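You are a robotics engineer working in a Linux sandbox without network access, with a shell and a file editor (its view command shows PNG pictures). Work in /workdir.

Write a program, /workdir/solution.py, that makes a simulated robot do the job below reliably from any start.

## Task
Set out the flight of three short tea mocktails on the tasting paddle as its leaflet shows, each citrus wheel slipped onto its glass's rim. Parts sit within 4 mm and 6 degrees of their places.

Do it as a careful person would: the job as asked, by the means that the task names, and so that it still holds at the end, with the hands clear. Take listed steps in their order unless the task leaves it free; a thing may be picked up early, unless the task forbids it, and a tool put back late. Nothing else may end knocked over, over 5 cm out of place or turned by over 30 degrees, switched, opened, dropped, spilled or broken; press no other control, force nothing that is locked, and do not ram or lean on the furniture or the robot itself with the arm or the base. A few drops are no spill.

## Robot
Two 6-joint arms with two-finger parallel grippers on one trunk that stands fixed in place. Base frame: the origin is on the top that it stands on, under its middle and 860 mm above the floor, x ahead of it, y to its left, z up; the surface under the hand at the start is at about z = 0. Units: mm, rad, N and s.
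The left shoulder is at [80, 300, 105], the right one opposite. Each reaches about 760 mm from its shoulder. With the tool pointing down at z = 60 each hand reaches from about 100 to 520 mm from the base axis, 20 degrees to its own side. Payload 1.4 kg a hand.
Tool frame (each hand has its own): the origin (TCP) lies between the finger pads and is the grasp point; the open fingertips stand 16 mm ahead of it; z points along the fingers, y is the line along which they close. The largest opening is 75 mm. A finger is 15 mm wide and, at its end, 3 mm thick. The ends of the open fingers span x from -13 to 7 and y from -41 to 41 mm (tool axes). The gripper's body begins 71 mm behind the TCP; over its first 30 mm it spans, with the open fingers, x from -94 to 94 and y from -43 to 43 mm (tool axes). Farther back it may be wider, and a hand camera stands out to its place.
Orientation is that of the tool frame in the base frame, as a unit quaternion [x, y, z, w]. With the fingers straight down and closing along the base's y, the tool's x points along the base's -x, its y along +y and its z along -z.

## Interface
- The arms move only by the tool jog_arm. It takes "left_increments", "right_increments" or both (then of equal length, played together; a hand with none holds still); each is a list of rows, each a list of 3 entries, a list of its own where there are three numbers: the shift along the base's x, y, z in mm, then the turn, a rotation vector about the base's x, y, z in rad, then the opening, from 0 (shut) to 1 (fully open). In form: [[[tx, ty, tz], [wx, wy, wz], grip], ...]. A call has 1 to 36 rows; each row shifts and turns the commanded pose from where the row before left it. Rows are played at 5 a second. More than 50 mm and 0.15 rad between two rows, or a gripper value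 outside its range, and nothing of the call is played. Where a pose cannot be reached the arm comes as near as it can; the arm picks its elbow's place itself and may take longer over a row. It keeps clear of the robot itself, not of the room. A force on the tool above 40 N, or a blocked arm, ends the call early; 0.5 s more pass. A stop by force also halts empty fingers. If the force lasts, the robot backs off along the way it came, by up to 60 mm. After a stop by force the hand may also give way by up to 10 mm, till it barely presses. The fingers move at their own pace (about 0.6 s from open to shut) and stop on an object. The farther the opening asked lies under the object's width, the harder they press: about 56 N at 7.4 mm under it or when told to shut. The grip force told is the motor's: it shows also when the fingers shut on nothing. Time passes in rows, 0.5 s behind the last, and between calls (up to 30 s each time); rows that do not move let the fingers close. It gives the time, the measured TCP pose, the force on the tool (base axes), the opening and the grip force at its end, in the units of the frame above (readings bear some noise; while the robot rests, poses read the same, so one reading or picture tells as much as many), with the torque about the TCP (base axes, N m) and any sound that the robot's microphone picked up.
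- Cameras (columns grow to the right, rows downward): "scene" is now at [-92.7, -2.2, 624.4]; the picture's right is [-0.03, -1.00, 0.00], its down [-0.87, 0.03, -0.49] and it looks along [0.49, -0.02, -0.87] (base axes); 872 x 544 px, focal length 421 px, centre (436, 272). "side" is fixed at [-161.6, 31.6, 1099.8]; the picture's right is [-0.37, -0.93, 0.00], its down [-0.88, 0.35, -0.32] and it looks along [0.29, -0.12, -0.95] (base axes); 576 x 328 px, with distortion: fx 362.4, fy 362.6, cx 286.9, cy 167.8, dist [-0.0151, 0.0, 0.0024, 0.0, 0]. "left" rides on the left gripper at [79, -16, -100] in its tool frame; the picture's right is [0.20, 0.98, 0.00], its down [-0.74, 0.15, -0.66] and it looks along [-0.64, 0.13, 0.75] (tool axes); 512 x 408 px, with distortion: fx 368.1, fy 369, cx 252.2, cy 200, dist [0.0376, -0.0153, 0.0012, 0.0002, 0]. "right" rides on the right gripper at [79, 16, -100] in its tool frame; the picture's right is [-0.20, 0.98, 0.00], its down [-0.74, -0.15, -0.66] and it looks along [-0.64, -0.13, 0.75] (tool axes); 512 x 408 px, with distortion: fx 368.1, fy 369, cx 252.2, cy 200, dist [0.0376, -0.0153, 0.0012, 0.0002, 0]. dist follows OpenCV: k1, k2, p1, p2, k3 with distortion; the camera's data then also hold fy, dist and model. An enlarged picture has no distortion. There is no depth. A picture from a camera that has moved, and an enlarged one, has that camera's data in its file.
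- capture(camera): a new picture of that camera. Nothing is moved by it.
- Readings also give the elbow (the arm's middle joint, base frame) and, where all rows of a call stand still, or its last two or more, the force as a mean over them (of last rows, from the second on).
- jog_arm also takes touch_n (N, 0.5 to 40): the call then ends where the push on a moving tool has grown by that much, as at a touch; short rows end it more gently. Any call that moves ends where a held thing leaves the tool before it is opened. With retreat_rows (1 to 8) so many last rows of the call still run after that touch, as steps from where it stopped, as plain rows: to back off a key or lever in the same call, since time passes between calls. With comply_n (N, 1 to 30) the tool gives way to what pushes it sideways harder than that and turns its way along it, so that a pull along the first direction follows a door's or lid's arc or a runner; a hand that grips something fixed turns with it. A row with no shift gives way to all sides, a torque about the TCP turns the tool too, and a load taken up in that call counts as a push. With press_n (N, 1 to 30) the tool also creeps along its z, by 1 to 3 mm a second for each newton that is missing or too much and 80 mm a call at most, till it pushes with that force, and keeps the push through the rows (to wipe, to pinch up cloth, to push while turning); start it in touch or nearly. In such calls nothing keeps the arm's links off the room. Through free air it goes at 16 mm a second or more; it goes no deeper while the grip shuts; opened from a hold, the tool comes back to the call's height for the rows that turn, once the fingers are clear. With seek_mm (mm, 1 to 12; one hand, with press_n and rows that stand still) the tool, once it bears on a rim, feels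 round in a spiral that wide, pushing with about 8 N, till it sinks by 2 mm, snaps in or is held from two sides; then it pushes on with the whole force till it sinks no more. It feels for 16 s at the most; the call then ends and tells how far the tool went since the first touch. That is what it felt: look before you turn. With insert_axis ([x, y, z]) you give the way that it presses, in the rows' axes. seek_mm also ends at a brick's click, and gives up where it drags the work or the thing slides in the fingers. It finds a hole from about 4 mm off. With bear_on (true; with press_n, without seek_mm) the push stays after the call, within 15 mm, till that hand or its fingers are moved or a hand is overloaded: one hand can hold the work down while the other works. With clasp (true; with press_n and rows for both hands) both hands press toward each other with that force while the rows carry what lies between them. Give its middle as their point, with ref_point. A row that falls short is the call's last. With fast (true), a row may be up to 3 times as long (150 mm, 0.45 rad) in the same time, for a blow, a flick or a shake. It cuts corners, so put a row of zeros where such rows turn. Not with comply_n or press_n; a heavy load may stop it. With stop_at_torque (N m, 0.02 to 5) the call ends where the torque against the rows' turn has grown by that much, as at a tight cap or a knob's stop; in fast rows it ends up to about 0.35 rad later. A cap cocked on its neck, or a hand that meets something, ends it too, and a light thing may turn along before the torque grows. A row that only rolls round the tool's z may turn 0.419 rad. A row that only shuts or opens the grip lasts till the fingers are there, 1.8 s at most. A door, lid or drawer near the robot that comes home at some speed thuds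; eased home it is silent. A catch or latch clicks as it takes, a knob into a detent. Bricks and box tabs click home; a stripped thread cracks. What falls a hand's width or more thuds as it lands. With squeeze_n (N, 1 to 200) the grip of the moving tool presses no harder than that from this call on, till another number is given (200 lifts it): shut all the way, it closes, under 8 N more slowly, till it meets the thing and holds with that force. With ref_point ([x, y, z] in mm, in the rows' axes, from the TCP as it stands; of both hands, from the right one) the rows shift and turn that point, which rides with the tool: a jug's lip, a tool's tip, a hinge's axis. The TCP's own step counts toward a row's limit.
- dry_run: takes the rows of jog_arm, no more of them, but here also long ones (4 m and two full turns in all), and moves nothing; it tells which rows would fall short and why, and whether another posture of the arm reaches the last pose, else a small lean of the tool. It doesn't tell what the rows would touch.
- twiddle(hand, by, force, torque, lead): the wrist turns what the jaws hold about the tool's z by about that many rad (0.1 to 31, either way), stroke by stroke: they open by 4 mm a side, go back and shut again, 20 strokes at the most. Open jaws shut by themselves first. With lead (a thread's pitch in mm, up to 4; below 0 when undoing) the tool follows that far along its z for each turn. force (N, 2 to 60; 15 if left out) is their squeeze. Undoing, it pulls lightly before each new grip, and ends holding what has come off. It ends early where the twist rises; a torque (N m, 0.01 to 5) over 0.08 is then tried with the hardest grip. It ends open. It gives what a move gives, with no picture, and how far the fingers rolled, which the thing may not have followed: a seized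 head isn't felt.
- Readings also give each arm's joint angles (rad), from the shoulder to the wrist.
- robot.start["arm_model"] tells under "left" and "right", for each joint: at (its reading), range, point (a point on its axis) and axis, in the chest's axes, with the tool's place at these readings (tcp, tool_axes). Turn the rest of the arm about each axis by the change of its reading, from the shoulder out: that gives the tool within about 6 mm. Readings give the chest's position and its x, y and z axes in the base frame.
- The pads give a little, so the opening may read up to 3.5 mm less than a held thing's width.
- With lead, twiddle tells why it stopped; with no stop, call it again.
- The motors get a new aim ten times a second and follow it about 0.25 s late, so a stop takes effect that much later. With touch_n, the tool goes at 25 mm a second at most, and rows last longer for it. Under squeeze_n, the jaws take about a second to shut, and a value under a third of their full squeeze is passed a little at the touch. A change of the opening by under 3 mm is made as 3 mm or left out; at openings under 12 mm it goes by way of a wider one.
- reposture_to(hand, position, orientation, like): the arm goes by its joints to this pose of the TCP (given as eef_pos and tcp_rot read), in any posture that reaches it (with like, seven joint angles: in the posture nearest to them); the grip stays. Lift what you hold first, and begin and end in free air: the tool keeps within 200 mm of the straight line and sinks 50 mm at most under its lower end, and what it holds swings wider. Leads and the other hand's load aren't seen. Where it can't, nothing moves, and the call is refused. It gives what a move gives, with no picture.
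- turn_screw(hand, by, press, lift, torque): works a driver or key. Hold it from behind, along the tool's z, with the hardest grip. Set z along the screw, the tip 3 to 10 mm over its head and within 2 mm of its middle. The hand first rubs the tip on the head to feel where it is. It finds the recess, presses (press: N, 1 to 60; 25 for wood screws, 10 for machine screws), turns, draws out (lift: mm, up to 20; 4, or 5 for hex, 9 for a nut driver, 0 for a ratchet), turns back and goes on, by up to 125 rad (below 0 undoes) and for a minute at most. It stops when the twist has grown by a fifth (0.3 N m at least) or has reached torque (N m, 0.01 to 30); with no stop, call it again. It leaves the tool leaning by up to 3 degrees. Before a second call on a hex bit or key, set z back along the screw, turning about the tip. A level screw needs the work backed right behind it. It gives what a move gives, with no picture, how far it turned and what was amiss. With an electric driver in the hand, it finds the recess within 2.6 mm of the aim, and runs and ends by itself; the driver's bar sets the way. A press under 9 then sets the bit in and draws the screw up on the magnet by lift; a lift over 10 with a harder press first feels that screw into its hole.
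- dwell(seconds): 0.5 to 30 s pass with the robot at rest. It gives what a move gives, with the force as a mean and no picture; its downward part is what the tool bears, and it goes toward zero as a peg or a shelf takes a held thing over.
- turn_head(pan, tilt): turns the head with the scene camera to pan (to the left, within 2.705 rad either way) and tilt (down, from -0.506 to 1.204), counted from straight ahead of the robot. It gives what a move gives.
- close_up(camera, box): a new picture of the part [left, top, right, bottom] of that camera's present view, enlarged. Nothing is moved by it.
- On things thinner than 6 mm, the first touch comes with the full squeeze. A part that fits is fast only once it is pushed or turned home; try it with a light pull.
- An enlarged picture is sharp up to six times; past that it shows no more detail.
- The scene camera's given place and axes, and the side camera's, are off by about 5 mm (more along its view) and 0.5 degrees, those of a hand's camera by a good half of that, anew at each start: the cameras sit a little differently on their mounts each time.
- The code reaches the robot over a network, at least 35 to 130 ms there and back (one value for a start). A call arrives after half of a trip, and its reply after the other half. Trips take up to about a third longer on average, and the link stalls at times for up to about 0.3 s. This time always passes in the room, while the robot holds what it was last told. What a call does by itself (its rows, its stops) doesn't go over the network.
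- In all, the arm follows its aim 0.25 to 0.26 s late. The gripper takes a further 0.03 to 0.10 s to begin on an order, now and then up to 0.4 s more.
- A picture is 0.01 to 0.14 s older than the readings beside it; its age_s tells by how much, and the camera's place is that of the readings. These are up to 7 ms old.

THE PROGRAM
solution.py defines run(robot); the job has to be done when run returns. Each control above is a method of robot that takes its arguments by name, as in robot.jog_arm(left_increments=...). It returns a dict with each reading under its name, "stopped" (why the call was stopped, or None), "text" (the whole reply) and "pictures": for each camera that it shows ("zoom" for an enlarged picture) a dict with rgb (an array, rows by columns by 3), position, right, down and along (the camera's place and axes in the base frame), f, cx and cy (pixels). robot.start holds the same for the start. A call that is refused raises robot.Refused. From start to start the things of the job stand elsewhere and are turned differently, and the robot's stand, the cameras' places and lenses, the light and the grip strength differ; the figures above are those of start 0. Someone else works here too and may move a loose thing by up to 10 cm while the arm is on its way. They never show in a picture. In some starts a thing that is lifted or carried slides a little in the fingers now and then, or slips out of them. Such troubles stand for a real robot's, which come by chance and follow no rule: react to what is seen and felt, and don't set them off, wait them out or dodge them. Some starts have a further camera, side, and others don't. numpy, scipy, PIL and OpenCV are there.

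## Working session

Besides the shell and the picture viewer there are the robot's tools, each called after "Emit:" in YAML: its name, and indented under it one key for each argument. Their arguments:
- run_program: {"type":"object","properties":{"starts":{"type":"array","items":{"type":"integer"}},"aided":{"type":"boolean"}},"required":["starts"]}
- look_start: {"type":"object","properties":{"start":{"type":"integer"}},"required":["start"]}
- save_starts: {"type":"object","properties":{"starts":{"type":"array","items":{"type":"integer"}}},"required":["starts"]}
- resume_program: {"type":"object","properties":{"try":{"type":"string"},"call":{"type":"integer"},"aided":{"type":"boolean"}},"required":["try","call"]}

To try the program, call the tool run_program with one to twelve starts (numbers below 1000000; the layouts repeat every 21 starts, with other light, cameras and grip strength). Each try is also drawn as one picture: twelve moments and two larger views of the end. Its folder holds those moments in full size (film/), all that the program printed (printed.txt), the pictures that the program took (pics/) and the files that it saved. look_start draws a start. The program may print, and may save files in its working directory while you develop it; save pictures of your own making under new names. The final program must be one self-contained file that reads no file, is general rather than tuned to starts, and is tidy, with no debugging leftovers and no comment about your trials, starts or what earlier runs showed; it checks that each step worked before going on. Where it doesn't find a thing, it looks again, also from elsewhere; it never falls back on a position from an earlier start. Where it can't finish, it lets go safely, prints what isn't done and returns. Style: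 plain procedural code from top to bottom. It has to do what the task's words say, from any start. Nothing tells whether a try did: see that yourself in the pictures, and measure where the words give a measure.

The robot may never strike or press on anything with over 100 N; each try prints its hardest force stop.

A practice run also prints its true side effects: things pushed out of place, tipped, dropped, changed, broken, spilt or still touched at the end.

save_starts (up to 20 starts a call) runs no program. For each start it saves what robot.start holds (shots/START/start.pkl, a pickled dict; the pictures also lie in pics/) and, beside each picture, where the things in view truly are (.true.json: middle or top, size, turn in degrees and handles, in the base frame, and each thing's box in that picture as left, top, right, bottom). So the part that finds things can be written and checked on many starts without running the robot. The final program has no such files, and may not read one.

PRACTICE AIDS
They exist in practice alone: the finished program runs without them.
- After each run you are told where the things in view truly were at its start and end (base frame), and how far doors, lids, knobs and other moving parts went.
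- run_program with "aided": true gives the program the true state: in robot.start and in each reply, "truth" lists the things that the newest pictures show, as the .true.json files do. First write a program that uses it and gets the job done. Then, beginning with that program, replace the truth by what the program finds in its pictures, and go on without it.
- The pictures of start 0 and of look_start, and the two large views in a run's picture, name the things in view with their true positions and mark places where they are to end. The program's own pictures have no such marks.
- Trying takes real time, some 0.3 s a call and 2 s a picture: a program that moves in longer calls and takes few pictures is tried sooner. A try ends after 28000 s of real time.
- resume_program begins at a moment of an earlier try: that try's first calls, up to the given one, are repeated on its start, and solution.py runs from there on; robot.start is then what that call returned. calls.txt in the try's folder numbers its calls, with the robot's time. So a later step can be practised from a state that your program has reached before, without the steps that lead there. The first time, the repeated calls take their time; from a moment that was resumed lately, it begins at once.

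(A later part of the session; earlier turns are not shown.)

```bash
cd /workdir; cat dev/p1_base.py dev/p2_shapes.py
```

```text
"""Sets out the flight of three tea mocktails on the tasting paddle, in the leaflet's order.

The outline of every part is known. Outlines are fitted to enlarged pictures, and each fit
updates one common estimate of where the parts, the cameras and the soft arms truly are.
Each part is taken with a grasp that keeps clear of its neighbours, lined up over its place
by sight, lowered, let go and looked at again. Units are mm, rad and N.
"""
from contextlib import suppress
from types import SimpleNamespace as Record

import cv2
import numpy as np
from numpy.linalg import inv, norm
from scipy.interpolate import CubicSpline
from scipy.spatial import ConvexHull
from scipy.spatial.transform import Rotation

DEG = np.pi / 180
UP = np.array([0.0, 0.0, 1.0])
SIDE = {"left": 1, "right": -1}
OTHER = {"left": "right", "right": "left"}


class Trouble(Exception):
    """A step did not go as it should."""


# ---------------------------------------------------------------- frames

def frame(shift=(0, 0, 0), turn=(0, 0, 0)):
    pose = np.eye(4)
    pose[:3, :3] = cv2.Rodrigues(np.array(turn, float))[0]
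    pose[:3, 3] = shift
    return pose


def nudge(six):
    return frame(six[:3], six[3:])


def turn_of(pose):
    return Rotation.from_matrix(pose[:3, :3]).as_rotvec()


def six_of(pose):
    return np.r_[pose[:3, 3], turn_of(pose)]


def carried(pose, points):
    return np.asarray(points, float) @ pose[:3, :3].T + pose[:3, 3]


def unit(vectors):
    return vectors / (norm(vectors, axis=-1, keepdims=True) + 1e-9)


def lean_of(pose):
    return np.arccos(np.clip(pose[2, 2], -1, 1))


def yaw_of(pose):
    return np.arctan2(pose[1, 0], pose[0, 0])


def hand_turn(heading, tilt):
    """Fingers down, leaning forward by tilt, with the hand's camera looking along heading."""
    return frame(turn=heading * UP) @ frame(turn=(0, np.pi - tilt, 0))


# ---------------------------------------------------------------- the arms

# Joints: swing, shoulder, elbow, wrist pitch, wrist yaw, roll.
LINKS = np.array([264.0, 252.3, 73.7])
ELBOW_BEND = 0.2401
SHOULDER = np.array([20.0, 0.0, 105.0])
WRIST_TO_TCP = np.array([44.3, 0.0, 166.6])
JOINT_LOW = np.array([-2.5, -1.53, 0.68, -1.535, -1.53, -2.06])
JOINT_HIGH = np.array([2.5, 2.05, 3.05, 1.535, 1.53, 2.06])
FEET = {hand: frame((60, 300 * side, 0)) for hand, side in SIDE.items()}


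def arm_points(foot, joints):
    """The shoulder, the elbow and the two joints of the wrist, of an arm whose foot has this pose."""
    pitch = np.cumsum(joints[1:4]) - [0, ELBOW_BEND, 0]
    steps = LINKS[:, None] * np.array([np.sin(pitch), np.zeros(3), np.cos(pitch)]).T
    return carried(foot @ frame(turn=joints[0] * UP), np.cumsum(np.vstack([SHOULDER, steps]), 0))


def forward(foot, joints):
    pose = (foot @ frame(turn=joints[0] * UP) @ frame(turn=(0, joints[1:4].sum(), 0))
            @ frame(turn=(joints[4], 0, 0)) @ frame(turn=joints[5] * UP))
    pose[:3, 3] = arm_points(foot, joints)[3] + pose[:3, :3] @ WRIST_TO_TCP
    return pose


def inverse(foot, tool):
    """The joint angles for a pose of the tool; not numbers where the arm is too short."""
    tool = inv(foot) @ tool
    wrist = carried(tool, -WRIST_TO_TCP)
    swing = np.arctan2(wrist[1], wrist[0])
    rest = frame(turn=-swing * UP) @ tool
    pitch = np.arctan2(rest[0, 2], rest[2, 2]) % (2 * np.pi)
    out = np.hypot(wrist[0], wrist[1]) - SHOULDER[0] - LINKS[2] * np.sin(pitch)
    rise = wrist[2] - SHOULDER[2] - LINKS[2] * np.cos(pitch)
    cosine = (out ** 2 + rise ** 2 - LINKS[0] ** 2 - LINKS[1] ** 2) / (2 * LINKS[0] * LINKS[1])
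    bend = np.arccos(cosine) if abs(cosine) < 0.998 else np.nan
    shoulder = np.arctan2(out, rise) - np.arctan2(LINKS[1] * np.sin(bend), LINKS[0] + LINKS[1] * np.cos(bend))
    elbow = bend + ELBOW_BEND
    return np.array([swing, shoulder, elbow, pitch - shoulder - elbow,
                     -np.arcsin(np.clip(rest[1, 2], -1, 1)), np.arctan2(rest[1, 0], rest[1, 1])])


def joint_room(joints):
    """How far the nearest joint is from its limit; negative where the pose is out of reach."""
    return -1.0 if np.isnan(joints).any() else np.minimum(joints - JOINT_LOW, JOINT_HIGH - joints).min()


# ---------------------------------------------------------------- solids

def solid(corners):
    """A convex body: its bounding planes, points spread over its skin, and a sphere around it."""
    corners = np.array(corners, float)
    hull, middle = ConvexHull(corners), (corners.min(0) + corners.max(0)) / 2
    radius = norm(corners - middle, axis=1).max()
    spacing, points = max(4.0, radius / 6), []
    for a, b, c in corners[hull.simplices]:
        count = int(max(norm(a - b), norm(b - c), norm(c - a)) / spacing) + 1
        i, j = np.array([(i, j) for i in range(count + 1) for j in range(count + 1 - i)]).T / count
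        points.append(a + np.outer(i, b - a) + np.outer(j, c - a))
    points = np.vstack(points)
    skin = np.vstack([corners, corners.mean(0), points[np.unique(np.round(points / spacing), axis=0, return_index=True)[1]]])
    return Record(planes=np.unique(hull.equations.round(4), axis=0), skin=skin, middle=middle, radius=radius)


def box(xs, ys, zs):
    return solid([(x, y, z) for x in xs for y in ys for z in zs])


def ring(radius, z, count):
    angles = (np.arange(count) + 0.5) * 2 * np.pi / count
    return np.c_[radius * np.cos(angles), radius * np.sin(angles), np.full(count, float(z))]


def drum(profile, pose=np.eye(4)):
    return solid(carried(pose, np.vstack([ring(radius, z, 16) for radius, z in profile])))


def staves(low, high, wall, count=12):
    """A hollow cone between two rings, each given by its outer radius and its height."""
    rings = np.array([ring(radius - inward, z, count) for radius, z in (low, high) for inward in (-0.5, wall - 0.5)])
    return [solid(np.vstack([rings[:, k - 1], rings[:, k]])) for k in range(count)]


# ---------------------------------------------------------------- outlines
# An outline is an array of rows: a point on an edge and the edge's direction, in the part's
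# own frame. What is seen depends on the eye, which is given in the same frame.

def line(start, end, spacing=4.0):
    start, end = np.array(start, float), np.array(end, float)
    count = max(1, round(norm(end - start) / spacing))
    points = start + np.outer((np.arange(count) + 0.5) / count, end - start)
    return np.c_[points, np.tile(unit(end - start), (count, 1))]


def circle(radius, z, count=32, centre=(0, 0)):
    points = ring(radius, z, count)
    return np.c_[points + [*centre, 0], unit(np.cross(UP, points))]


def near_arc(radius, z, eye, count=32):
    edge = circle(radius, z, count)
    return edge[((eye - edge[:, :3])[:, :2] * edge[:, :2]).sum(1) > 0]


def flanks(profile, eye, spacing=4.0):
    """The two side contours of a body of revolution, whose profile has rows of radius and height."""
    radii, heights = np.transpose(profile)
    z, rows = np.arange(heights[0], heights[-1], 0.2), []
    radius = np.interp(z, heights, radii)
    slope = np.gradient(radius, z)
    cosine = (radius + slope * (eye[2] - z)) / np.hypot(eye[0], eye[1])
    for side in (-1, 1):
        angle = np.arctan2(eye[1], eye[0]) + side * np.arccos(np.clip(cosine, -1, 1))
        points = np.c_[radius * np.cos(angle), radius * np.sin(angle), z]
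        along = unit(np.cross(np.c_[np.cos(angle), np.sin(angle), -slope], eye - points))
        run = np.cumsum(abs((np.gradient(points, axis=0) * along).sum(1)) * (abs(cosine) < 1))
        rows.append(np.c_[points, along][np.diff(np.round(run / spacing), prepend=0) > 0])
    return np.vstack(rows)


def seen_in_hollow(edge, eye, within_mouth):
    """The rows of an edge below the paddle's top that are seen through the hollow's mouth."""
    points = edge[:, :3]
    share = (PADDLE_TOP - points[:, 2]) / (eye[2] - points[:, 2])
    return edge[within_mouth(points + share[:, None] * (eye - points))]


# The paddle's frame: x toward the handle, y toward the flasks' wells, z up from the table.
PADDLE_TOP = 18.0
CHAMFER = 1.5
COLUMNS = (-100.0, 0.0, 100.0)
FLASK_WELL = Record(y=48.7, radius=19.6, floor=8.0)
GLASS_WELL = Record(y=-17.7, radius=20.6, floor=12.0)
SLOT = Record(y=-63.9, half_length=28.8, half_width=1.3, floor=8.0)


def paddle_outline(eye):
    top, low = PADDLE_TOP, PADDLE_TOP - CHAMFER
    corners = [(-155, -78, top), (155, -78, top), (155, 78, top), (-155, 78, top)]
    rows = [line(corners[k - 1], corners[k], 10) for k in range(4)]
    for x in COLUMNS:
        for well in (FLASK_WELL, GLASS_WELL):
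            centre, mouth = (x, well.y), well.radius + CHAMFER
            rows.append(circle(mouth, top, 24, centre))
            rows.append(seen_in_hollow(circle(well.radius, low, 24, centre), eye,
                                       lambda at: norm(at[:, :2] - centre, axis=1) < mouth - 1.2))
        for rim, z in ((CHAMFER, top), (0, low)):
            a, b = SLOT.half_length + rim, SLOT.half_width + rim
            corners = np.array([(-a, -b, z), (a, -b, z), (a, b, z), (-a, b, z)]) + (x, SLOT.y, 0)
            edge = np.vstack([line(corners[k - 1], corners[k], 7) for k in range(4)])
            half = np.array([SLOT.half_length, SLOT.half_width]) + CHAMFER + (0.1 if rim else -1.0)
            rows.append(seen_in_hollow(edge, eye, lambda at: (abs(at[:, :2] - (x, SLOT.y)) < half).all(1)))
    return np.vstack(rows)


def flask_outline(eye):
    cork = [circle(8.7, 97, 20), flanks([(7.9, 88), (8.7, 97)], eye, 2.5), near_arc(7.6, 85.7, eye, 20)]
    body = [near_arc(19, 0, eye), flanks([(19.1, 0), (19.1, 52), (8.8, 70), (8.8, 83)], eye, 3.5)]
    tea = [near_arc(17, 3.5, eye, 20), flanks([(17.5, 44), (17.5, 52)], eye, 3), circle(13.5, 57, 24)]
    return np.vstack(cork + body + tea + [near_arc(19.2, 44, eye), near_arc(19, 20.4, eye)])


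GLASS_WALL = CubicSpline((10, 16, 26, 37, 48, 58, 72, 89), (19.8, 25.5, 28.5, 27.0, 24.3, 23.0, 24.7, 28.5), bc_type="natural")
GLASS_PROFILE = [(GLASS_WALL(z), z) for z in np.arange(10, 89, 0.5)]


def glass_outline(eye):
    return np.vstack([circle(28.8, 90, 40), circle(27.0, 90, 40), flanks(GLASS_PROFILE, eye, 3.0),
                      circle(18.8, 9.9, 40), near_arc(19.8, 0.3, eye)])


def ball_outline(eye):
    distance = norm(eye)
    across = unit(np.cross(eye, [1, 0.1, 0]))
    axes = np.array([across, np.cross(eye / distance, across), eye / distance])
    edge = circle(15 * np.sqrt(1 - (15 / distance) ** 2), 15 ** 2 / distance, 40)
    return np.c_[edge[:, :3] @ axes, edge[:, 3:] @ axes]


def wheel_outline(eye):
    """The wheel's faces look along y, and its slit opens downward."""
    face, open_view = 2.5 * np.sign(eye[1]), abs(unit(eye)[1]) > 0.25
    near, far, *pith = [circle(radius, y, 40)[:, [0, 2, 1, 3, 5, 4]]
                        for radius, y in ((21, face), (21, -face), (19, face), (16.8, face))]
    far = far[((eye - far[:, :3]) * far[:, :3])[:, [0, 2]].sum(1) > 0]
    rind = flanks([(21, -2.5), (21, 2.5)], eye[[0, 2, 1]], 1.7)[:, [0, 2, 1, 3, 5, 4]]
    rims = np.vstack([near, far, rind] + pith * int(open_view))
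    slit = [line((2.4 * side, face, 3), (2.4 * side, face, -16), 2) for side in (-1, 1)]
    spokes = [line(*[(r * np.sin(a), face, r * np.cos(a)) for r in (7, 16)]) for a in np.arange(-144, 145, 36) * DEG]
    return np.vstack([rims[(rims[:, 2] > 0) | (abs(rims[:, 0]) > 4.5)]] + (slit + spokes) * int(open_view))


def card_outline(eye):
    """The card's printed face looks along -y; its origin is the middle of its lower edge."""
    face, end = np.sign(eye[1]), 28 * np.sign(eye[0])
    corners = [(-28, face, 0), (28, face, 0), (28, face, 40), (-28, face, 40)]
    rows = [line(corners[k - 1], corners[k], 3) for k in range(4)] + [line((-28, -face, 40), (28, -face, 40), 3)]
    return np.vstack(rows + [line((end, -face, 0), (end, -face, 40), 3)] * int(abs(eye[0]) > 28))


def tray_outline(eye):
    corners = [(-87, -26, 14), (87, -26, 14), (87, 26, 14), (-87, 26, 14)]
    return np.vstack([line(corners[k - 1], corners[k], 6) for k in range(4)])


def fingers_outline(eye):
    """The contours of the fully open fingertips, from the hand's own camera."""
    near = [(10.2, 49, -30), (9.9, 43.5, -16.8), (9.1, 39.5, 9.7), (5.8, 37.5, 14.9), (-3.8, 37.5, 15), (-16.2, 37.5, 0.5)]
    far = [(7.8, -49, -25.6), (8.6, -43.5, -15.4), (7.5, -39.5, 13), (6.1, -37.5, 14.3), (-4.6, -37.5, 14.1), (-19.8, -37.5, -3.3)]
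    contours = np.array([near, far]) * (1, np.sign(eye[1]), 1)
    return np.vstack([line(start, end, 1.5) for contour in contours for start, end in zip(contour, contour[1:])])


# A finger's cross sections, from its tip back: z, least and most x, inner and outer y.
FINGER = np.array([(15.5, -5, 6.5, 0, 2.2), (-15, -33, 7.5, 0, 6.5), (-34, -58, 7.5, 1.5, 16), (-64, -94, 7.5, 3, 27)])


def finger_solid(first, side):
    return solid([(x, side * y, z) for z, x0, x1, y0, y1 in FINGER[first:first + 2] for x in (x0, x1) for y in (y0, y1)])


FINGER_SOLIDS = {side: [finger_solid(first, side) for first in range(3)] for side in (-1, 1)}
HAND_SOLIDS = [box((-94, 7), (-45, 45), (-98, -64)), drum([(32, -190), (32, -98)], frame((-44.3, 0, 0)))]
CAMERA_SOLIDS = {hand: [box((70, 104), sorted((-SIDE[hand], -35 * SIDE[hand])), (-126, -92)),
                        box((-15, 75), sorted((5 * SIDE[hand], -22 * SIDE[hand])), (-120, -105))] for hand in SIDE}

# For each kind of thing: its outline and how far that may be off; the least likeness for a find and
# the least share of the outline on edges for a fit; the height of its origin where it waits; the
# turns under which it looks different; points that show its colour; its solids and those of its stand.
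SHAPES = {
    "paddle": Record(outline=paddle_outline, slack=0.15, least_score=0.5, least_support=0.18, height=0.0,
                     turns=np.arange(0, 360, 5) * DEG, patch=None,
                     solids=[box((-155, 155), (-78, 78), (0, 18)), box((155, 215), (-18, 18), (0, 18))], stand=[]),
    "tray": Record(outline=tray_outline, slack=0.8, least_score=0.65, least_support=0.25, height=0.0,
                   turns=np.arange(0, 180, 6) * DEG,
                   patch=np.array([(x, y, 14) for x in (-75, -25, 25, 75) for y in (-20, 20)]),
                   solids=[box((-87, 87), (-26, 26), (0, 14))], stand=[]),
    "flask": Record(outline=flask_outline, slack=0.25, least_score=0.36, least_support=0.25, height=0.0,
                    turns=[0.0], patch=np.vstack([ring(11, z, 6) for z in (16, 28, 40)]),
                    solids=[drum([(19, 0), (19, 52), (9, 70)]), drum([(9.5, 70), (9.5, 97)])], stand=[]),
    "glass": Record(outline=glass_outline, slack=0.5, least_score=0.55, least_support=0.25, height=0.0,
                    turns=[0.0], patch=None,
                    solids=[drum([(20, 0), (28.5, 20), (28.5, 32), (22.7, 58)]), *staves((22.7, 58), (29, 90), 2.2)],
                    stand=[]),
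    "ball": Record(outline=ball_outline, slack=0.2, least_score=0.6, least_support=0.3, height=15.0,
                   turns=[0.0], patch=np.vstack([ring(9, 0, 8), ring(4, 5, 4)]),
                   solids=[drum([(6, -14), (13, -8), (15, 0), (13, 8), (6, 14)])], stand=[]),
    "wheel": Record(outline=wheel_outline, slack=0.2, least_score=0.38, least_support=0.25, height=27.5,
                    turns=np.arange(0, 180, 10) * DEG,
                    patch=np.array([(20 * np.sin(a), 0, 20 * np.cos(a)) for a in np.linspace(-1.2, 1.2, 9)]),
                    solids=[drum([(21, -2.5), (21, 2.5)], frame(turn=(90 * DEG, 0, 0)))],
                    stand=[box((-1.5, 1.5), (-29, 29), (-27.5, 2)), box((-28, 28), (-29, 29), (-27.5, -23.5))]),
    "card": Record(outline=card_outline, slack=0.2, least_score=0.48, least_support=0.22, height=6.0,
                   turns=np.arange(-180, 0, 10) * DEG,
                   patch=np.array([(x, 0, z) for x in (-24, -12, 0, 12, 24) for z in (17, 38)]),
                   solids=[box((-28, 28), (-1, 1), (0, 40))], stand=[box((-40, 40), (-16, 16), (-6, 11))]),
}
# The things on the table, the most telling ones first, each with its colour.
THINGS = [("paddle", None), ("tray", "black"), ("flask", "red"), ("flask", "yellow"), ("flask", "green"),
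          *[("glass", None)] * 3, ("card", "red"), ("card", "yellow"), ("card", "green"),
          ("wheel", "lemon"), ("wheel", "lime"), ("wheel", "orange"), *[("ball", "white")] * 3]
```

```bash
cd /workdir; cat dev/p3_est.py dev/p4_see.py
```

```text
# ---------------------------------------------------------------- the common estimate
# world.x holds small corrections, in named blocks, and world.cov how uncertain they are.

JOINT_PLAY = np.array([3.0, 3.5, 3.0, 5.0, 6.0, 6.0]) / 1000


def spread(shift, turn):
    """Standard deviations of a pose, from mm and degrees (one value or three for each)."""
    return np.r_[np.broadcast_to(shift, 3), np.broadcast_to(turn, 3) * DEG]


def set_block(world, name, deviations):
    """Starts a block anew: no correction, this uncertainty, and no ties to the others."""
    if name not in world.blocks:
        world.blocks[name] = len(world.x) + np.arange(len(deviations))
        world.x, world.cov = np.pad(world.x, (0, len(deviations))), np.pad(world.cov, (0, len(deviations)))
    block = world.blocks[name]
    world.x[block] = world.cov[block, :] = world.cov[:, block] = 0
    world.cov[block, block] = np.square(deviations)


def pose_cov(deviations, about):
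    """The covariance of a pose that is uncertain along and about the axes of a frame within it."""
    turn = about[:3, :3]
    effects = np.block([[turn, np.cross(about[:3, 3], turn.T).T], [0 * turn, turn]]) * deviations
    return effects @ effects.T


def loosen(world, name, deviations, about=np.eye(4)):
    """Adds uncertainty to a block."""
    block = world.blocks[name]
    world.cov[np.ix_(block, block)] += pose_cov(deviations, about)


def put(world, thing, parent, pose, deviations):
    """Notes that a thing is at this pose in its parent: None (the table), a hand or the paddle."""
    thing.parent, thing.pose, thing.lost, thing.sought = parent, pose, False, False
    set_block(world, thing.name, deviations)


def arm_model(world, hand, x=None):
    """Where an arm's foot truly stands, and what has to be added to its joints' readings."""
    x = world.x if x is None else x
    return Record(hand=hand, foot=FEET[hand] @ nudge(x[world.blocks[hand + " foot"]]),
                  errors=x[world.blocks[hand + " zero"]] + x[world.blocks[hand + " play"]])


def pose_of(world, name, x=None):
    """Where a hand or a thing truly is."""
    x = world.x if x is None else x
    if name is None:
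        return np.eye(4)
    if name in SIDE:
        model = arm_model(world, name, x)
        return forward(model.foot, world.arms[name].joints + model.errors)
    thing = world.things[name]
    return pose_of(world, thing.parent, x) @ thing.pose @ nudge(x[world.blocks[name]])


def grip_on(world, thing):
    """The pose of the tool in the frame of the thing that it holds."""
    return inv(pose_of(world, thing.name)) @ pose_of(world, thing.parent)


def camera_pose(world, camera, x=None):
    x = world.x if x is None else x
    mount = world.cameras[camera].mount @ nudge(x[world.blocks[camera + " camera"]])
    return pose_of(world, camera if camera in SIDE else None, x) @ mount


def sensitivity(world, relative):
    """A pose that depends on the estimate, and its change (in its own axes) with each entry."""
    pose = relative(world.x)
    back, slopes = inv(pose), np.zeros((6, len(world.x)))
    for index in range(len(world.x)):
        x = world.x.copy()
        x[index] += 1e-6
        change = (back @ relative(x) - np.eye(4)) / 1e-6
        slopes[:, index] = np.r_[change[:3, 3], change[2, 1], change[0, 2], change[1, 0]]
    return pose, slopes


def update(world, slopes, information, pull):
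    """A Kalman step for evidence about slopes @ x, given as information and information @ error."""
    gain = world.cov @ slopes.T @ inv(np.eye(len(pull)) + information @ slopes @ world.cov @ slopes.T)
    world.x += gain @ pull
    world.cov -= gain @ information @ slopes @ world.cov
    world.cov = (world.cov + world.cov.T) / 2


def read_joints(hand, reply):
    """The joint readings in this program's signs, sharpened by the finer reading of the tool's place."""
    swing, shoulder, _, elbow, pitch, yaw, roll = reply[hand + "_joint angles"]
    joints = np.array([-SIDE[hand] * swing, shoulder, elbow, pitch, SIDE[hand] * (np.pi / 2 - yaw), -SIDE[hand] * roll])
    place = forward(FEET[hand], joints)[:3, 3]
    effects = np.array([forward(FEET[hand], joints + step)[:3, 3] - place for step in np.eye(6) / 1000]) * 1000
    return joints + effects @ np.linalg.solve(effects.T @ effects + 150 ** 2 * np.eye(3), reply[hand + "_eef_pos"] - place)


def note_readings(world, reply):
    for hand, arm in world.arms.items():
        joints = read_joints(hand, reply)
        moved = abs(joints - arm.joints)
        kept = np.exp(-np.maximum(moved - 0.001, 0) / 0.02)
        play = world.blocks[hand + " play"]
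        world.x[play] *= kept
        world.cov[play, :] *= kept[:, None]
        world.cov[:, play] *= kept
        loosen(world, hand + " play", JOINT_PLAY * np.sqrt(1 - kept ** 2))
        arm.joints, arm.width = joints, reply[hand + "_width"]


def given_pose(picture):
    pose = np.eye(4)
    pose[:3, :3] = Rotation.from_matrix(np.array([picture[axis] for axis in ("right", "down", "along")]).T).as_matrix()
    pose[:3, 3] = picture["position"]
    return pose


def new_world(robot):
    world = Record(robot=robot, x=np.zeros(0), cov=np.zeros((0, 0)), blocks={}, things={}, done={}, arms={}, cameras={},
                   fixtures=list(FIXTURES), shunned=[], random=np.random.default_rng(0))
    for number, (kind, colour) in enumerate(THINGS):
        name = f"{kind} {number}" if THINGS.count((kind, colour)) > 1 else f"{colour} {kind}" if colour else kind
        world.things[name] = Record(name=name, kind=kind, colour=colour, shape=SHAPES[kind], stand=[], parent=None,
                                    lost=True, sought=False, refuted=[])
    for hand in SIDE:
        world.arms[hand] = Record(joints=np.zeros(6), grip=1.0, known=False)
        set_block(world, hand + " zero", np.array([1.2, 1.5, 1.5, 2.5, 2.5, 2.5]) * DEG)
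        set_block(world, hand + " play", JOINT_PLAY)
        set_block(world, hand + " foot", spread((9, 9, 3), (0.7, 0.7, 0)))
        set_block(world, hand + " camera", spread(2.7, 0.35))
    set_block(world, "scene camera", spread((4, 4, 9), 0.5))
    note_readings(world, robot.start)
    robot.turn_head(pan=0.0, tilt=1.07)
    pictures = {**robot.start["pictures"], **robot.capture(camera="scene")["pictures"]}
    for camera in ("scene", *SIDE):
        picture, carrier = pictures[camera], pose_of(world, camera if camera in SIDE else None)
        world.cameras[camera] = Record(mount=inv(carrier) @ given_pose(picture), f=picture["f"],
                                       centre=np.array([picture["cx"], picture["cy"]]),
                                       size=np.array(picture["rgb"].shape[1::-1]))
    return world


# ---------------------------------------------------------------- what stands where

def hand_bodies(hand, tool, width, with_camera=True):
    bodies = [(tool @ frame((0, side * width / 2, 0)), body) for side in (-1, 1) for body in FINGER_SOLIDS[side]]
    return bodies + [(tool, body) for body in HAND_SOLIDS + CAMERA_SOLIDS[hand] * with_camera]


UPPER_ARM, FOREARM, WRIST = [drum([(radius, -25), (radius, length + 20)]) for radius, length in zip((38, 40, 42), LINKS)]
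WRIST_MOTOR = drum([(37, 25), (37, 92)], frame(LINKS[2] * UP, (0, -90 * DEG, 0)))
ARM_FOOT = drum([(44, 0), (44, 120)])
# The room that the robot keeps free over the plate under each arm.
PLATE_ROOM = solid([point + (0, y, 0) for y in (-73, 73) for radius, z in ((25, 10), (42, 30), (49, 44), (42, 58), (30, 70), (10, 80))
                    for point in ring(radius, z, 12)])
# The table, the robot's pole with its foot, and the space beyond the work area, where the leaflet leans.
FIXTURES = [(np.eye(4), body) for body in (
    box((-500, 900), (-900, 900), (-50, 0)), drum([(56, 0), (56, 40)]), box((-130, 36), (-36, 36), (0, 600)),
    solid([(x + 0.45 * z, y, z) for x in (500, 900) for y in (-900, 900) for z in (0, 500)]),
    box((-500, 900), (710, 900), (0, 600)), box((-500, 900), (-900, -710), (0, 600)))]


def arm_bodies(foot, joints):
    """The arm's foot, its three links and the motor on its wrist."""
    points = arm_points(foot, joints)
    pitch = np.cumsum(joints[1:4]) - [0, ELBOW_BEND, 0]
    return [(foot, ARM_FOOT)] + [(frame(points[k], joints[0] * UP) @ frame(turn=(0, pitch[k], 0)), body)
                                 for k, body in zip((0, 1, 2, 2), (UPPER_ARM, FOREARM, WRIST, WRIST_MOTOR))]


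def robot_bodies(world, hand, with_camera=True):
    model, arm = arm_model(world, hand), world.arms[hand]
    return arm_bodies(model.foot, arm.joints + model.errors) + hand_bodies(hand, pose_of(world, hand), arm.width, with_camera)


def known_things(world):
    """The things whose places are known: not lost, and not on something that is lost."""
    def lost(name):
        return name in world.things and (world.things[name].lost or lost(world.things[name].parent))
    return [thing for thing in world.things.values() if not lost(thing.name)]


def held_by(world, hand):
    return [thing for thing in known_things(world) if thing.parent == hand]


def thing_bodies(world, things):
    poses = [pose_of(world, thing.name) for thing in things]
    return [(pose, body) for pose, thing in zip(poses, things) for body in thing.shape.solids + thing.stand]


def hidden(points, eye, bodies, margin=1.5):
    """Which points have one of the bodies between themselves and the eye."""
    blocked = np.zeros(len(points), bool)
    for pose, body in bodies:
        back = inv(pose)
        at_eye = body.planes[:, :3] @ carried(back, eye) + body.planes[:, 3] - margin
        at_point = carried(back, points) @ body.planes[:, :3].T + body.planes[:, 3] - margin
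        crossing = at_eye / (at_eye - at_point + 1e-9)
        enter = np.where(at_point < at_eye, crossing, 0).max(1)
        leave = np.where(at_point > at_eye, crossing, 1).min(1)
        blocked |= np.maximum(enter, 0) < np.minimum(leave, 1)
    return blocked


# ---------------------------------------------------------------- pictures

def project(lens, points):
    """Pixel places of points in a camera's frame; the first pixel's middle is (0.5, 0.5)."""
    return lens.centre + lens.f * points[..., :2] / np.maximum(points[..., 2:], 1.0)


def prepared(camera, shot):
    """A picture with its map of edges: their strength by direction, as cosine and sine of twice the angle."""
    shade = np.log(cv2.GaussianBlur(shot["rgb"].astype(np.float32), (0, 0), 0.9) + 12)
    dx, dy = cv2.Scharr(shade, -1, 1, 0) / 32, cv2.Scharr(shade, -1, 0, 1) / 32
    tensor = cv2.GaussianBlur(np.dstack([(dx * dx - dy * dy).sum(2), 2 * (dx * dy).sum(2)]), (0, 0), 0.7)
    energy = norm(tensor, axis=2, keepdims=True)
    grain = max(6 * float(np.percentile(energy, 35)), 1e-4)
    return Record(camera=camera, rgb=shot["rgb"], shade=shade, f=shot["f"], centre=np.array([shot["cx"], shot["cy"]]),
                  size=np.array(shade.shape[1::-1]), tensor=tensor / grain, edges={0: tensor / (energy + grain)})


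def edge_map(picture, blur):
    """The map of edges, spread out by about so many pixels."""
    level = max(0, round(np.log2(max(blur, 0.1)) + 0.5))
    if level not in picture.edges:
        sigma = 2 ** (level - 0.5)
        picture.edges[level] = cv2.GaussianBlur(picture.edges[0], (0, 0), sigma) * np.float32(np.hypot(1, sigma / 2.5))
    return picture.edges[level]


def sample(image, pixels):
    return cv2.remap(image, (pixels - 0.5).astype(np.float32), None, cv2.INTER_LINEAR)


def take_picture(world, camera, points=None):
    """An enlarged picture that just holds these points, or the camera's whole view."""
    lens = world.cameras[camera]
    middle, half = lens.size / 2, lens.size / 2
    if points is not None:
        pixels = np.clip(project(lens, carried(inv(camera_pose(world, camera)), points)), 0, lens.size)
        share = np.clip((np.ptp(pixels, axis=0) / lens.size).max() * 1.1, 1 / 5.5, 1)
        half = lens.size * share / 2
        middle = np.clip((pixels.min(0) + pixels.max(0)) / 2, half, lens.size - half)
    reply = world.robot.close_up(camera=camera, box=[int(v) for v in np.r_[middle - half, middle + half]])
    return prepared(camera, reply["pictures"]["zoom"])


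# ---------------------------------------------------------------- fitting outlines

def drawn(picture, edge, relative):
    """An outline in a picture: pixels, normals, and how each pixel moves along its normal with the pose."""
    points = carried(relative, edge[:, :3])
    pixels = project(picture, points)
    along = unit(project(picture, points + 0.1 * edge[:, 3:] @ relative[:3, :3].T) - pixels)
    normals = np.c_[along[:, 1], -along[:, 0]]
    depth = np.maximum(points[:, 2:], 1.0)
    push = (picture.f / depth * np.c_[normals, -(normals * points[:, :2]).sum(1, keepdims=True) / depth]) @ relative[:3, :3]
    return pixels, normals, np.c_[push, np.cross(edge[:, :3], push)]


def doubled(normals):
    return np.c_[normals[:, 0] ** 2 - normals[:, 1] ** 2, 2 * normals[:, 0] * normals[:, 1]].astype(np.float32)


def moved_pixels(picture, points, relative, guesses):
    """Pixels of the points for each of many small changes of the pose."""
    moves = np.stack([np.tile(axis, (len(points), 1)) for axis in np.eye(3)] + [np.cross(axis, points) for axis in np.eye(3)])
    moves = (moves @ relative[:3, :3].T).reshape(6, -1).astype(np.float32)
    moved = (guesses.astype(np.float32) @ moves).reshape(len(guesses), -1, 3) + carried(relative, points).astype(np.float32)
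    return project(picture, moved)


def edge_scores(picture, edge, relative, guesses, blur):
    found = sample(edge_map(picture, blur), moved_pixels(picture, edge[:, :3], relative, guesses))
    return found.reshape(len(guesses), -1) @ doubled(drawn(picture, edge, relative)[1]).ravel() / len(edge)


def search_near(world, picture, edge, relative, cov):
    """The change of pose, within its uncertainty, under which the outline lies best on edges."""
    edge = edge[::len(edge) // 200 + 1]
    slopes = drawn(picture, edge, relative)[2]
    stiffness = slopes.T @ slopes / len(edge)
    reach = np.sqrt(np.trace(stiffness @ cov))
    precision = inv(cov)
    guesses = world.random.multivariate_normal(np.zeros(6), 1.5 * cov, 4000, method="cholesky")
    while True:
        reach /= 2
        scores = edge_scores(picture, edge, relative, guesses, reach / 2)
        scores -= 0.004 * ((guesses @ precision) * guesses).sum(1)
        best = guesses[np.argsort(-scores)[:40]]
        if reach < 0.7:
            return best[0]
        jitter = inv(4 * precision + stiffness * 3 / reach ** 2)
        guesses = np.vstack([best, np.repeat(best, 40, 0)
                             + world.random.multivariate_normal(np.zeros(6), jitter, 1600, method="cholesky")])


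def nearest_edges(picture, pixels, normals, reach):
    """For each pixel, the distance along its normal to the best edge nearby, and that edge's strength."""
    steps = np.linspace(-2 * reach, 2 * reach, 25)
    tensor = sample(picture.tensor, pixels[:, None] + steps[:, None] * normals[:, None])
    profile = np.sqrt(np.maximum((tensor * doubled(normals)[:, None]).sum(2), 0))
    peaks = (profile[:, 1:-1] >= profile[:, :-2]) & (profile[:, 1:-1] > profile[:, 2:])
    strength = peaks * profile[:, 1:-1] ** 2 / (profile[:, 1:-1] ** 2 + 2)
    chosen = (strength * np.exp(-0.5 * (steps[1:-1] / reach) ** 2)).argmax(1)
    before, at, after = [profile[np.arange(len(pixels)), chosen + k] for k in range(3)]
    between = np.clip(0.5 * (before - after) / (before - 2 * at + after - 1e-6), -0.5, 0.5)
    return steps[chosen + 1] + between * (steps[1] - steps[0]), strength[np.arange(len(pixels)), chosen]


def fit_outline(world, picture, outline_for, slack, relative, cov):
    """Fits an outline, starting from its pose in the camera's frame and that pose's uncertainty.

    Gives the change of pose, the evidence for the Kalman step, and the share of the outline that
    lies on edges; or None where too little of it is in view.
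    """
    cov = cov + np.diag(spread(0.05, 0.01) ** 2)
    edge = outline_for(relative)
    if len(edge) < 12:
        return None
    change = search_near(world, picture, edge, relative, cov)
    edge = outline_for(relative @ nudge(change))
    if len(edge) < 12:
        return None
    noise = np.hypot(0.7, slack * picture.f / carried(relative, edge[:, :3])[:, 2].mean())
    for reach in noise * np.array([2.0, 1.6, 1.3, 1.2]):
        pixels, normals, slopes = drawn(picture, edge, relative @ nudge(change))
        offsets, strength = nearest_edges(picture, pixels, normals, reach)
        offsets = offsets + slopes @ change
        for _ in range(3):
            weights = strength / (1 + ((offsets - slopes @ change) / noise) ** 2) ** 2
            scaled = weights / noise ** 2 / np.hypot(1, weights.sum() / 25)
            information, pull = slopes.T @ (slopes * scaled[:, None]), slopes.T @ (scaled * offsets)
            change = np.linalg.solve(information + inv(cov), pull)
    return Record(change=change, information=information, pull=pull, support=weights.mean(), count=len(edge), edge=edge)


def covers(world, camera, thing):
    """The bodies that may hide a thing from a camera."""
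    bodies = [body for hand in SIDE for body in robot_bodies(world, hand, hand != camera)]
    for other in known_things(world):
        if other is not thing and (other.kind, thing.kind) != ("glass", "ball"):
            pose = pose_of(world, other.name) @ frame(-3 * UP * (other.kind == "paddle"))
            bodies += [(pose, body) for body in other.shape.solids[:2 - (other.kind == "glass")]]
    return bodies


def visible_outline(world, picture, thing):
    """A function that gives the part of a thing's outline that is in view and not covered."""
    camera = camera_pose(world, picture.camera)
    bodies = covers(world, picture.camera, thing) + [(pose_of(world, thing.name), body) for body in thing.stand]

    def outline_for(relative):
        edge = thing.shape.outline(inv(relative)[:3, 3])
        points = carried(relative, edge[:, :3])
        pixels = project(picture, points)
        seen = (points[:, 2] > 20) & (pixels > 4).all(1) & (pixels < picture.size - 4).all(1)
        return edge[seen & ~hidden(carried(camera, points), camera[:3, 3], bodies)]
    return outline_for


def as_seen(world, camera, name):
    """The pose of a hand or a thing in a camera's frame, and how that changes with the estimate."""
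    return sensitivity(world, lambda x: inv(camera_pose(world, camera, x)) @ pose_of(world, name, x))


def allow_slip(world, thing, shift=(1.2, 0.3, 1.2), turn=(0.6, 2.5, 0.8)):
    """Allows for a held thing having slid by about so much, along and about the tool's axes."""
    loosen(world, thing.name, spread(shift, turn if thing.kind != "ball" else 0), grip_on(world, thing))


def observe(world, picture, thing):
    """Fits a thing to a picture and, where the fit is good, takes it into the estimate.

    Gives the share of its outline that lies on edges; not a number where too little is in view to tell.
    """
    relative, slopes = as_seen(world, picture.camera, thing.name)
    fit = fit_outline(world, picture, visible_outline(world, picture, thing), thing.shape.slack,
                      relative, slopes @ world.cov @ slopes.T)
    if fit and fit.support >= thing.shape.least_support:
        update(world, slopes, fit.information, fit.pull)
    elif not fit or fit.count < 0.4 * len(thing.shape.outline(inv(relative)[:3, 3])):
        return np.nan
    return fit.support


def observe_fingers(world, picture):
    """Finds how a hand's camera sits on its mount, from the open fingers in its picture."""
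    relative, slopes = as_seen(world, picture.camera, picture.camera)
    fit = fit_outline(world, picture, lambda pose: fingers_outline(inv(pose)[:3, 3]), 0.15,
                      relative, slopes @ world.cov @ slopes.T)
    if fit.support < 0.45:
        return False
    update(world, slopes, fit.information, fit.pull)
    return True


def verdict(world, pictures, thing):
    """True where any picture shows a thing in its place, else False where any should, else None.

    A thing in the fingers or on its place is also sought farther around, which counts where it fits clearly better.
    """
    x, cov = world.x.copy(), world.cov.copy()
    supports = np.array([observe(world, picture, thing) for picture in pictures])
    for order in (1, -1)[:len(pictures)] if thing.parent else ():
        kept, world.x, world.cov = (world.x, world.cov), x.copy(), cov.copy()
        if thing.parent in SIDE:
            allow_slip(world, thing, (5, 0.5, 5), (1.5, 9, 2))
        else:
            loosen(world, thing.name, spread((3.5, 3.5, 2), (5, 5, 5 * (len(thing.shape.turns) > 1))))
        again = np.array([observe(world, picture, thing) for picture in pictures[::order]])[::order]
        if np.nansum(again) > np.nansum(supports) + 0.1 + 0.05 * len(pictures):
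            supports = again
        else:
            world.x, world.cov = kept
    return None if np.isnan(supports).all() else bool(np.nanmax(supports) >= thing.shape.least_support)


def look(world, cameras, things, margin):
    """Takes pictures around the last of some things, and gives the verdict on each."""
    pictures = [take_picture(world, camera, extent(world, things[-1], margin)) for camera in cameras]
    return [verdict(world, pictures, thing) for thing in things]


def extent(world, thing, margin):
    """Points that span a thing and a margin around it."""
    points = carried(pose_of(world, thing.name), np.vstack([body.skin for body in thing.shape.solids]))
    low, high = points.min(0) - (margin, margin, 0), points.max(0) + (margin, margin, margin / 3)
    return np.array([(x, y, z) for x in (low[0], high[0]) for y in (low[1], high[1]) for z in (low[2], high[2])])
```

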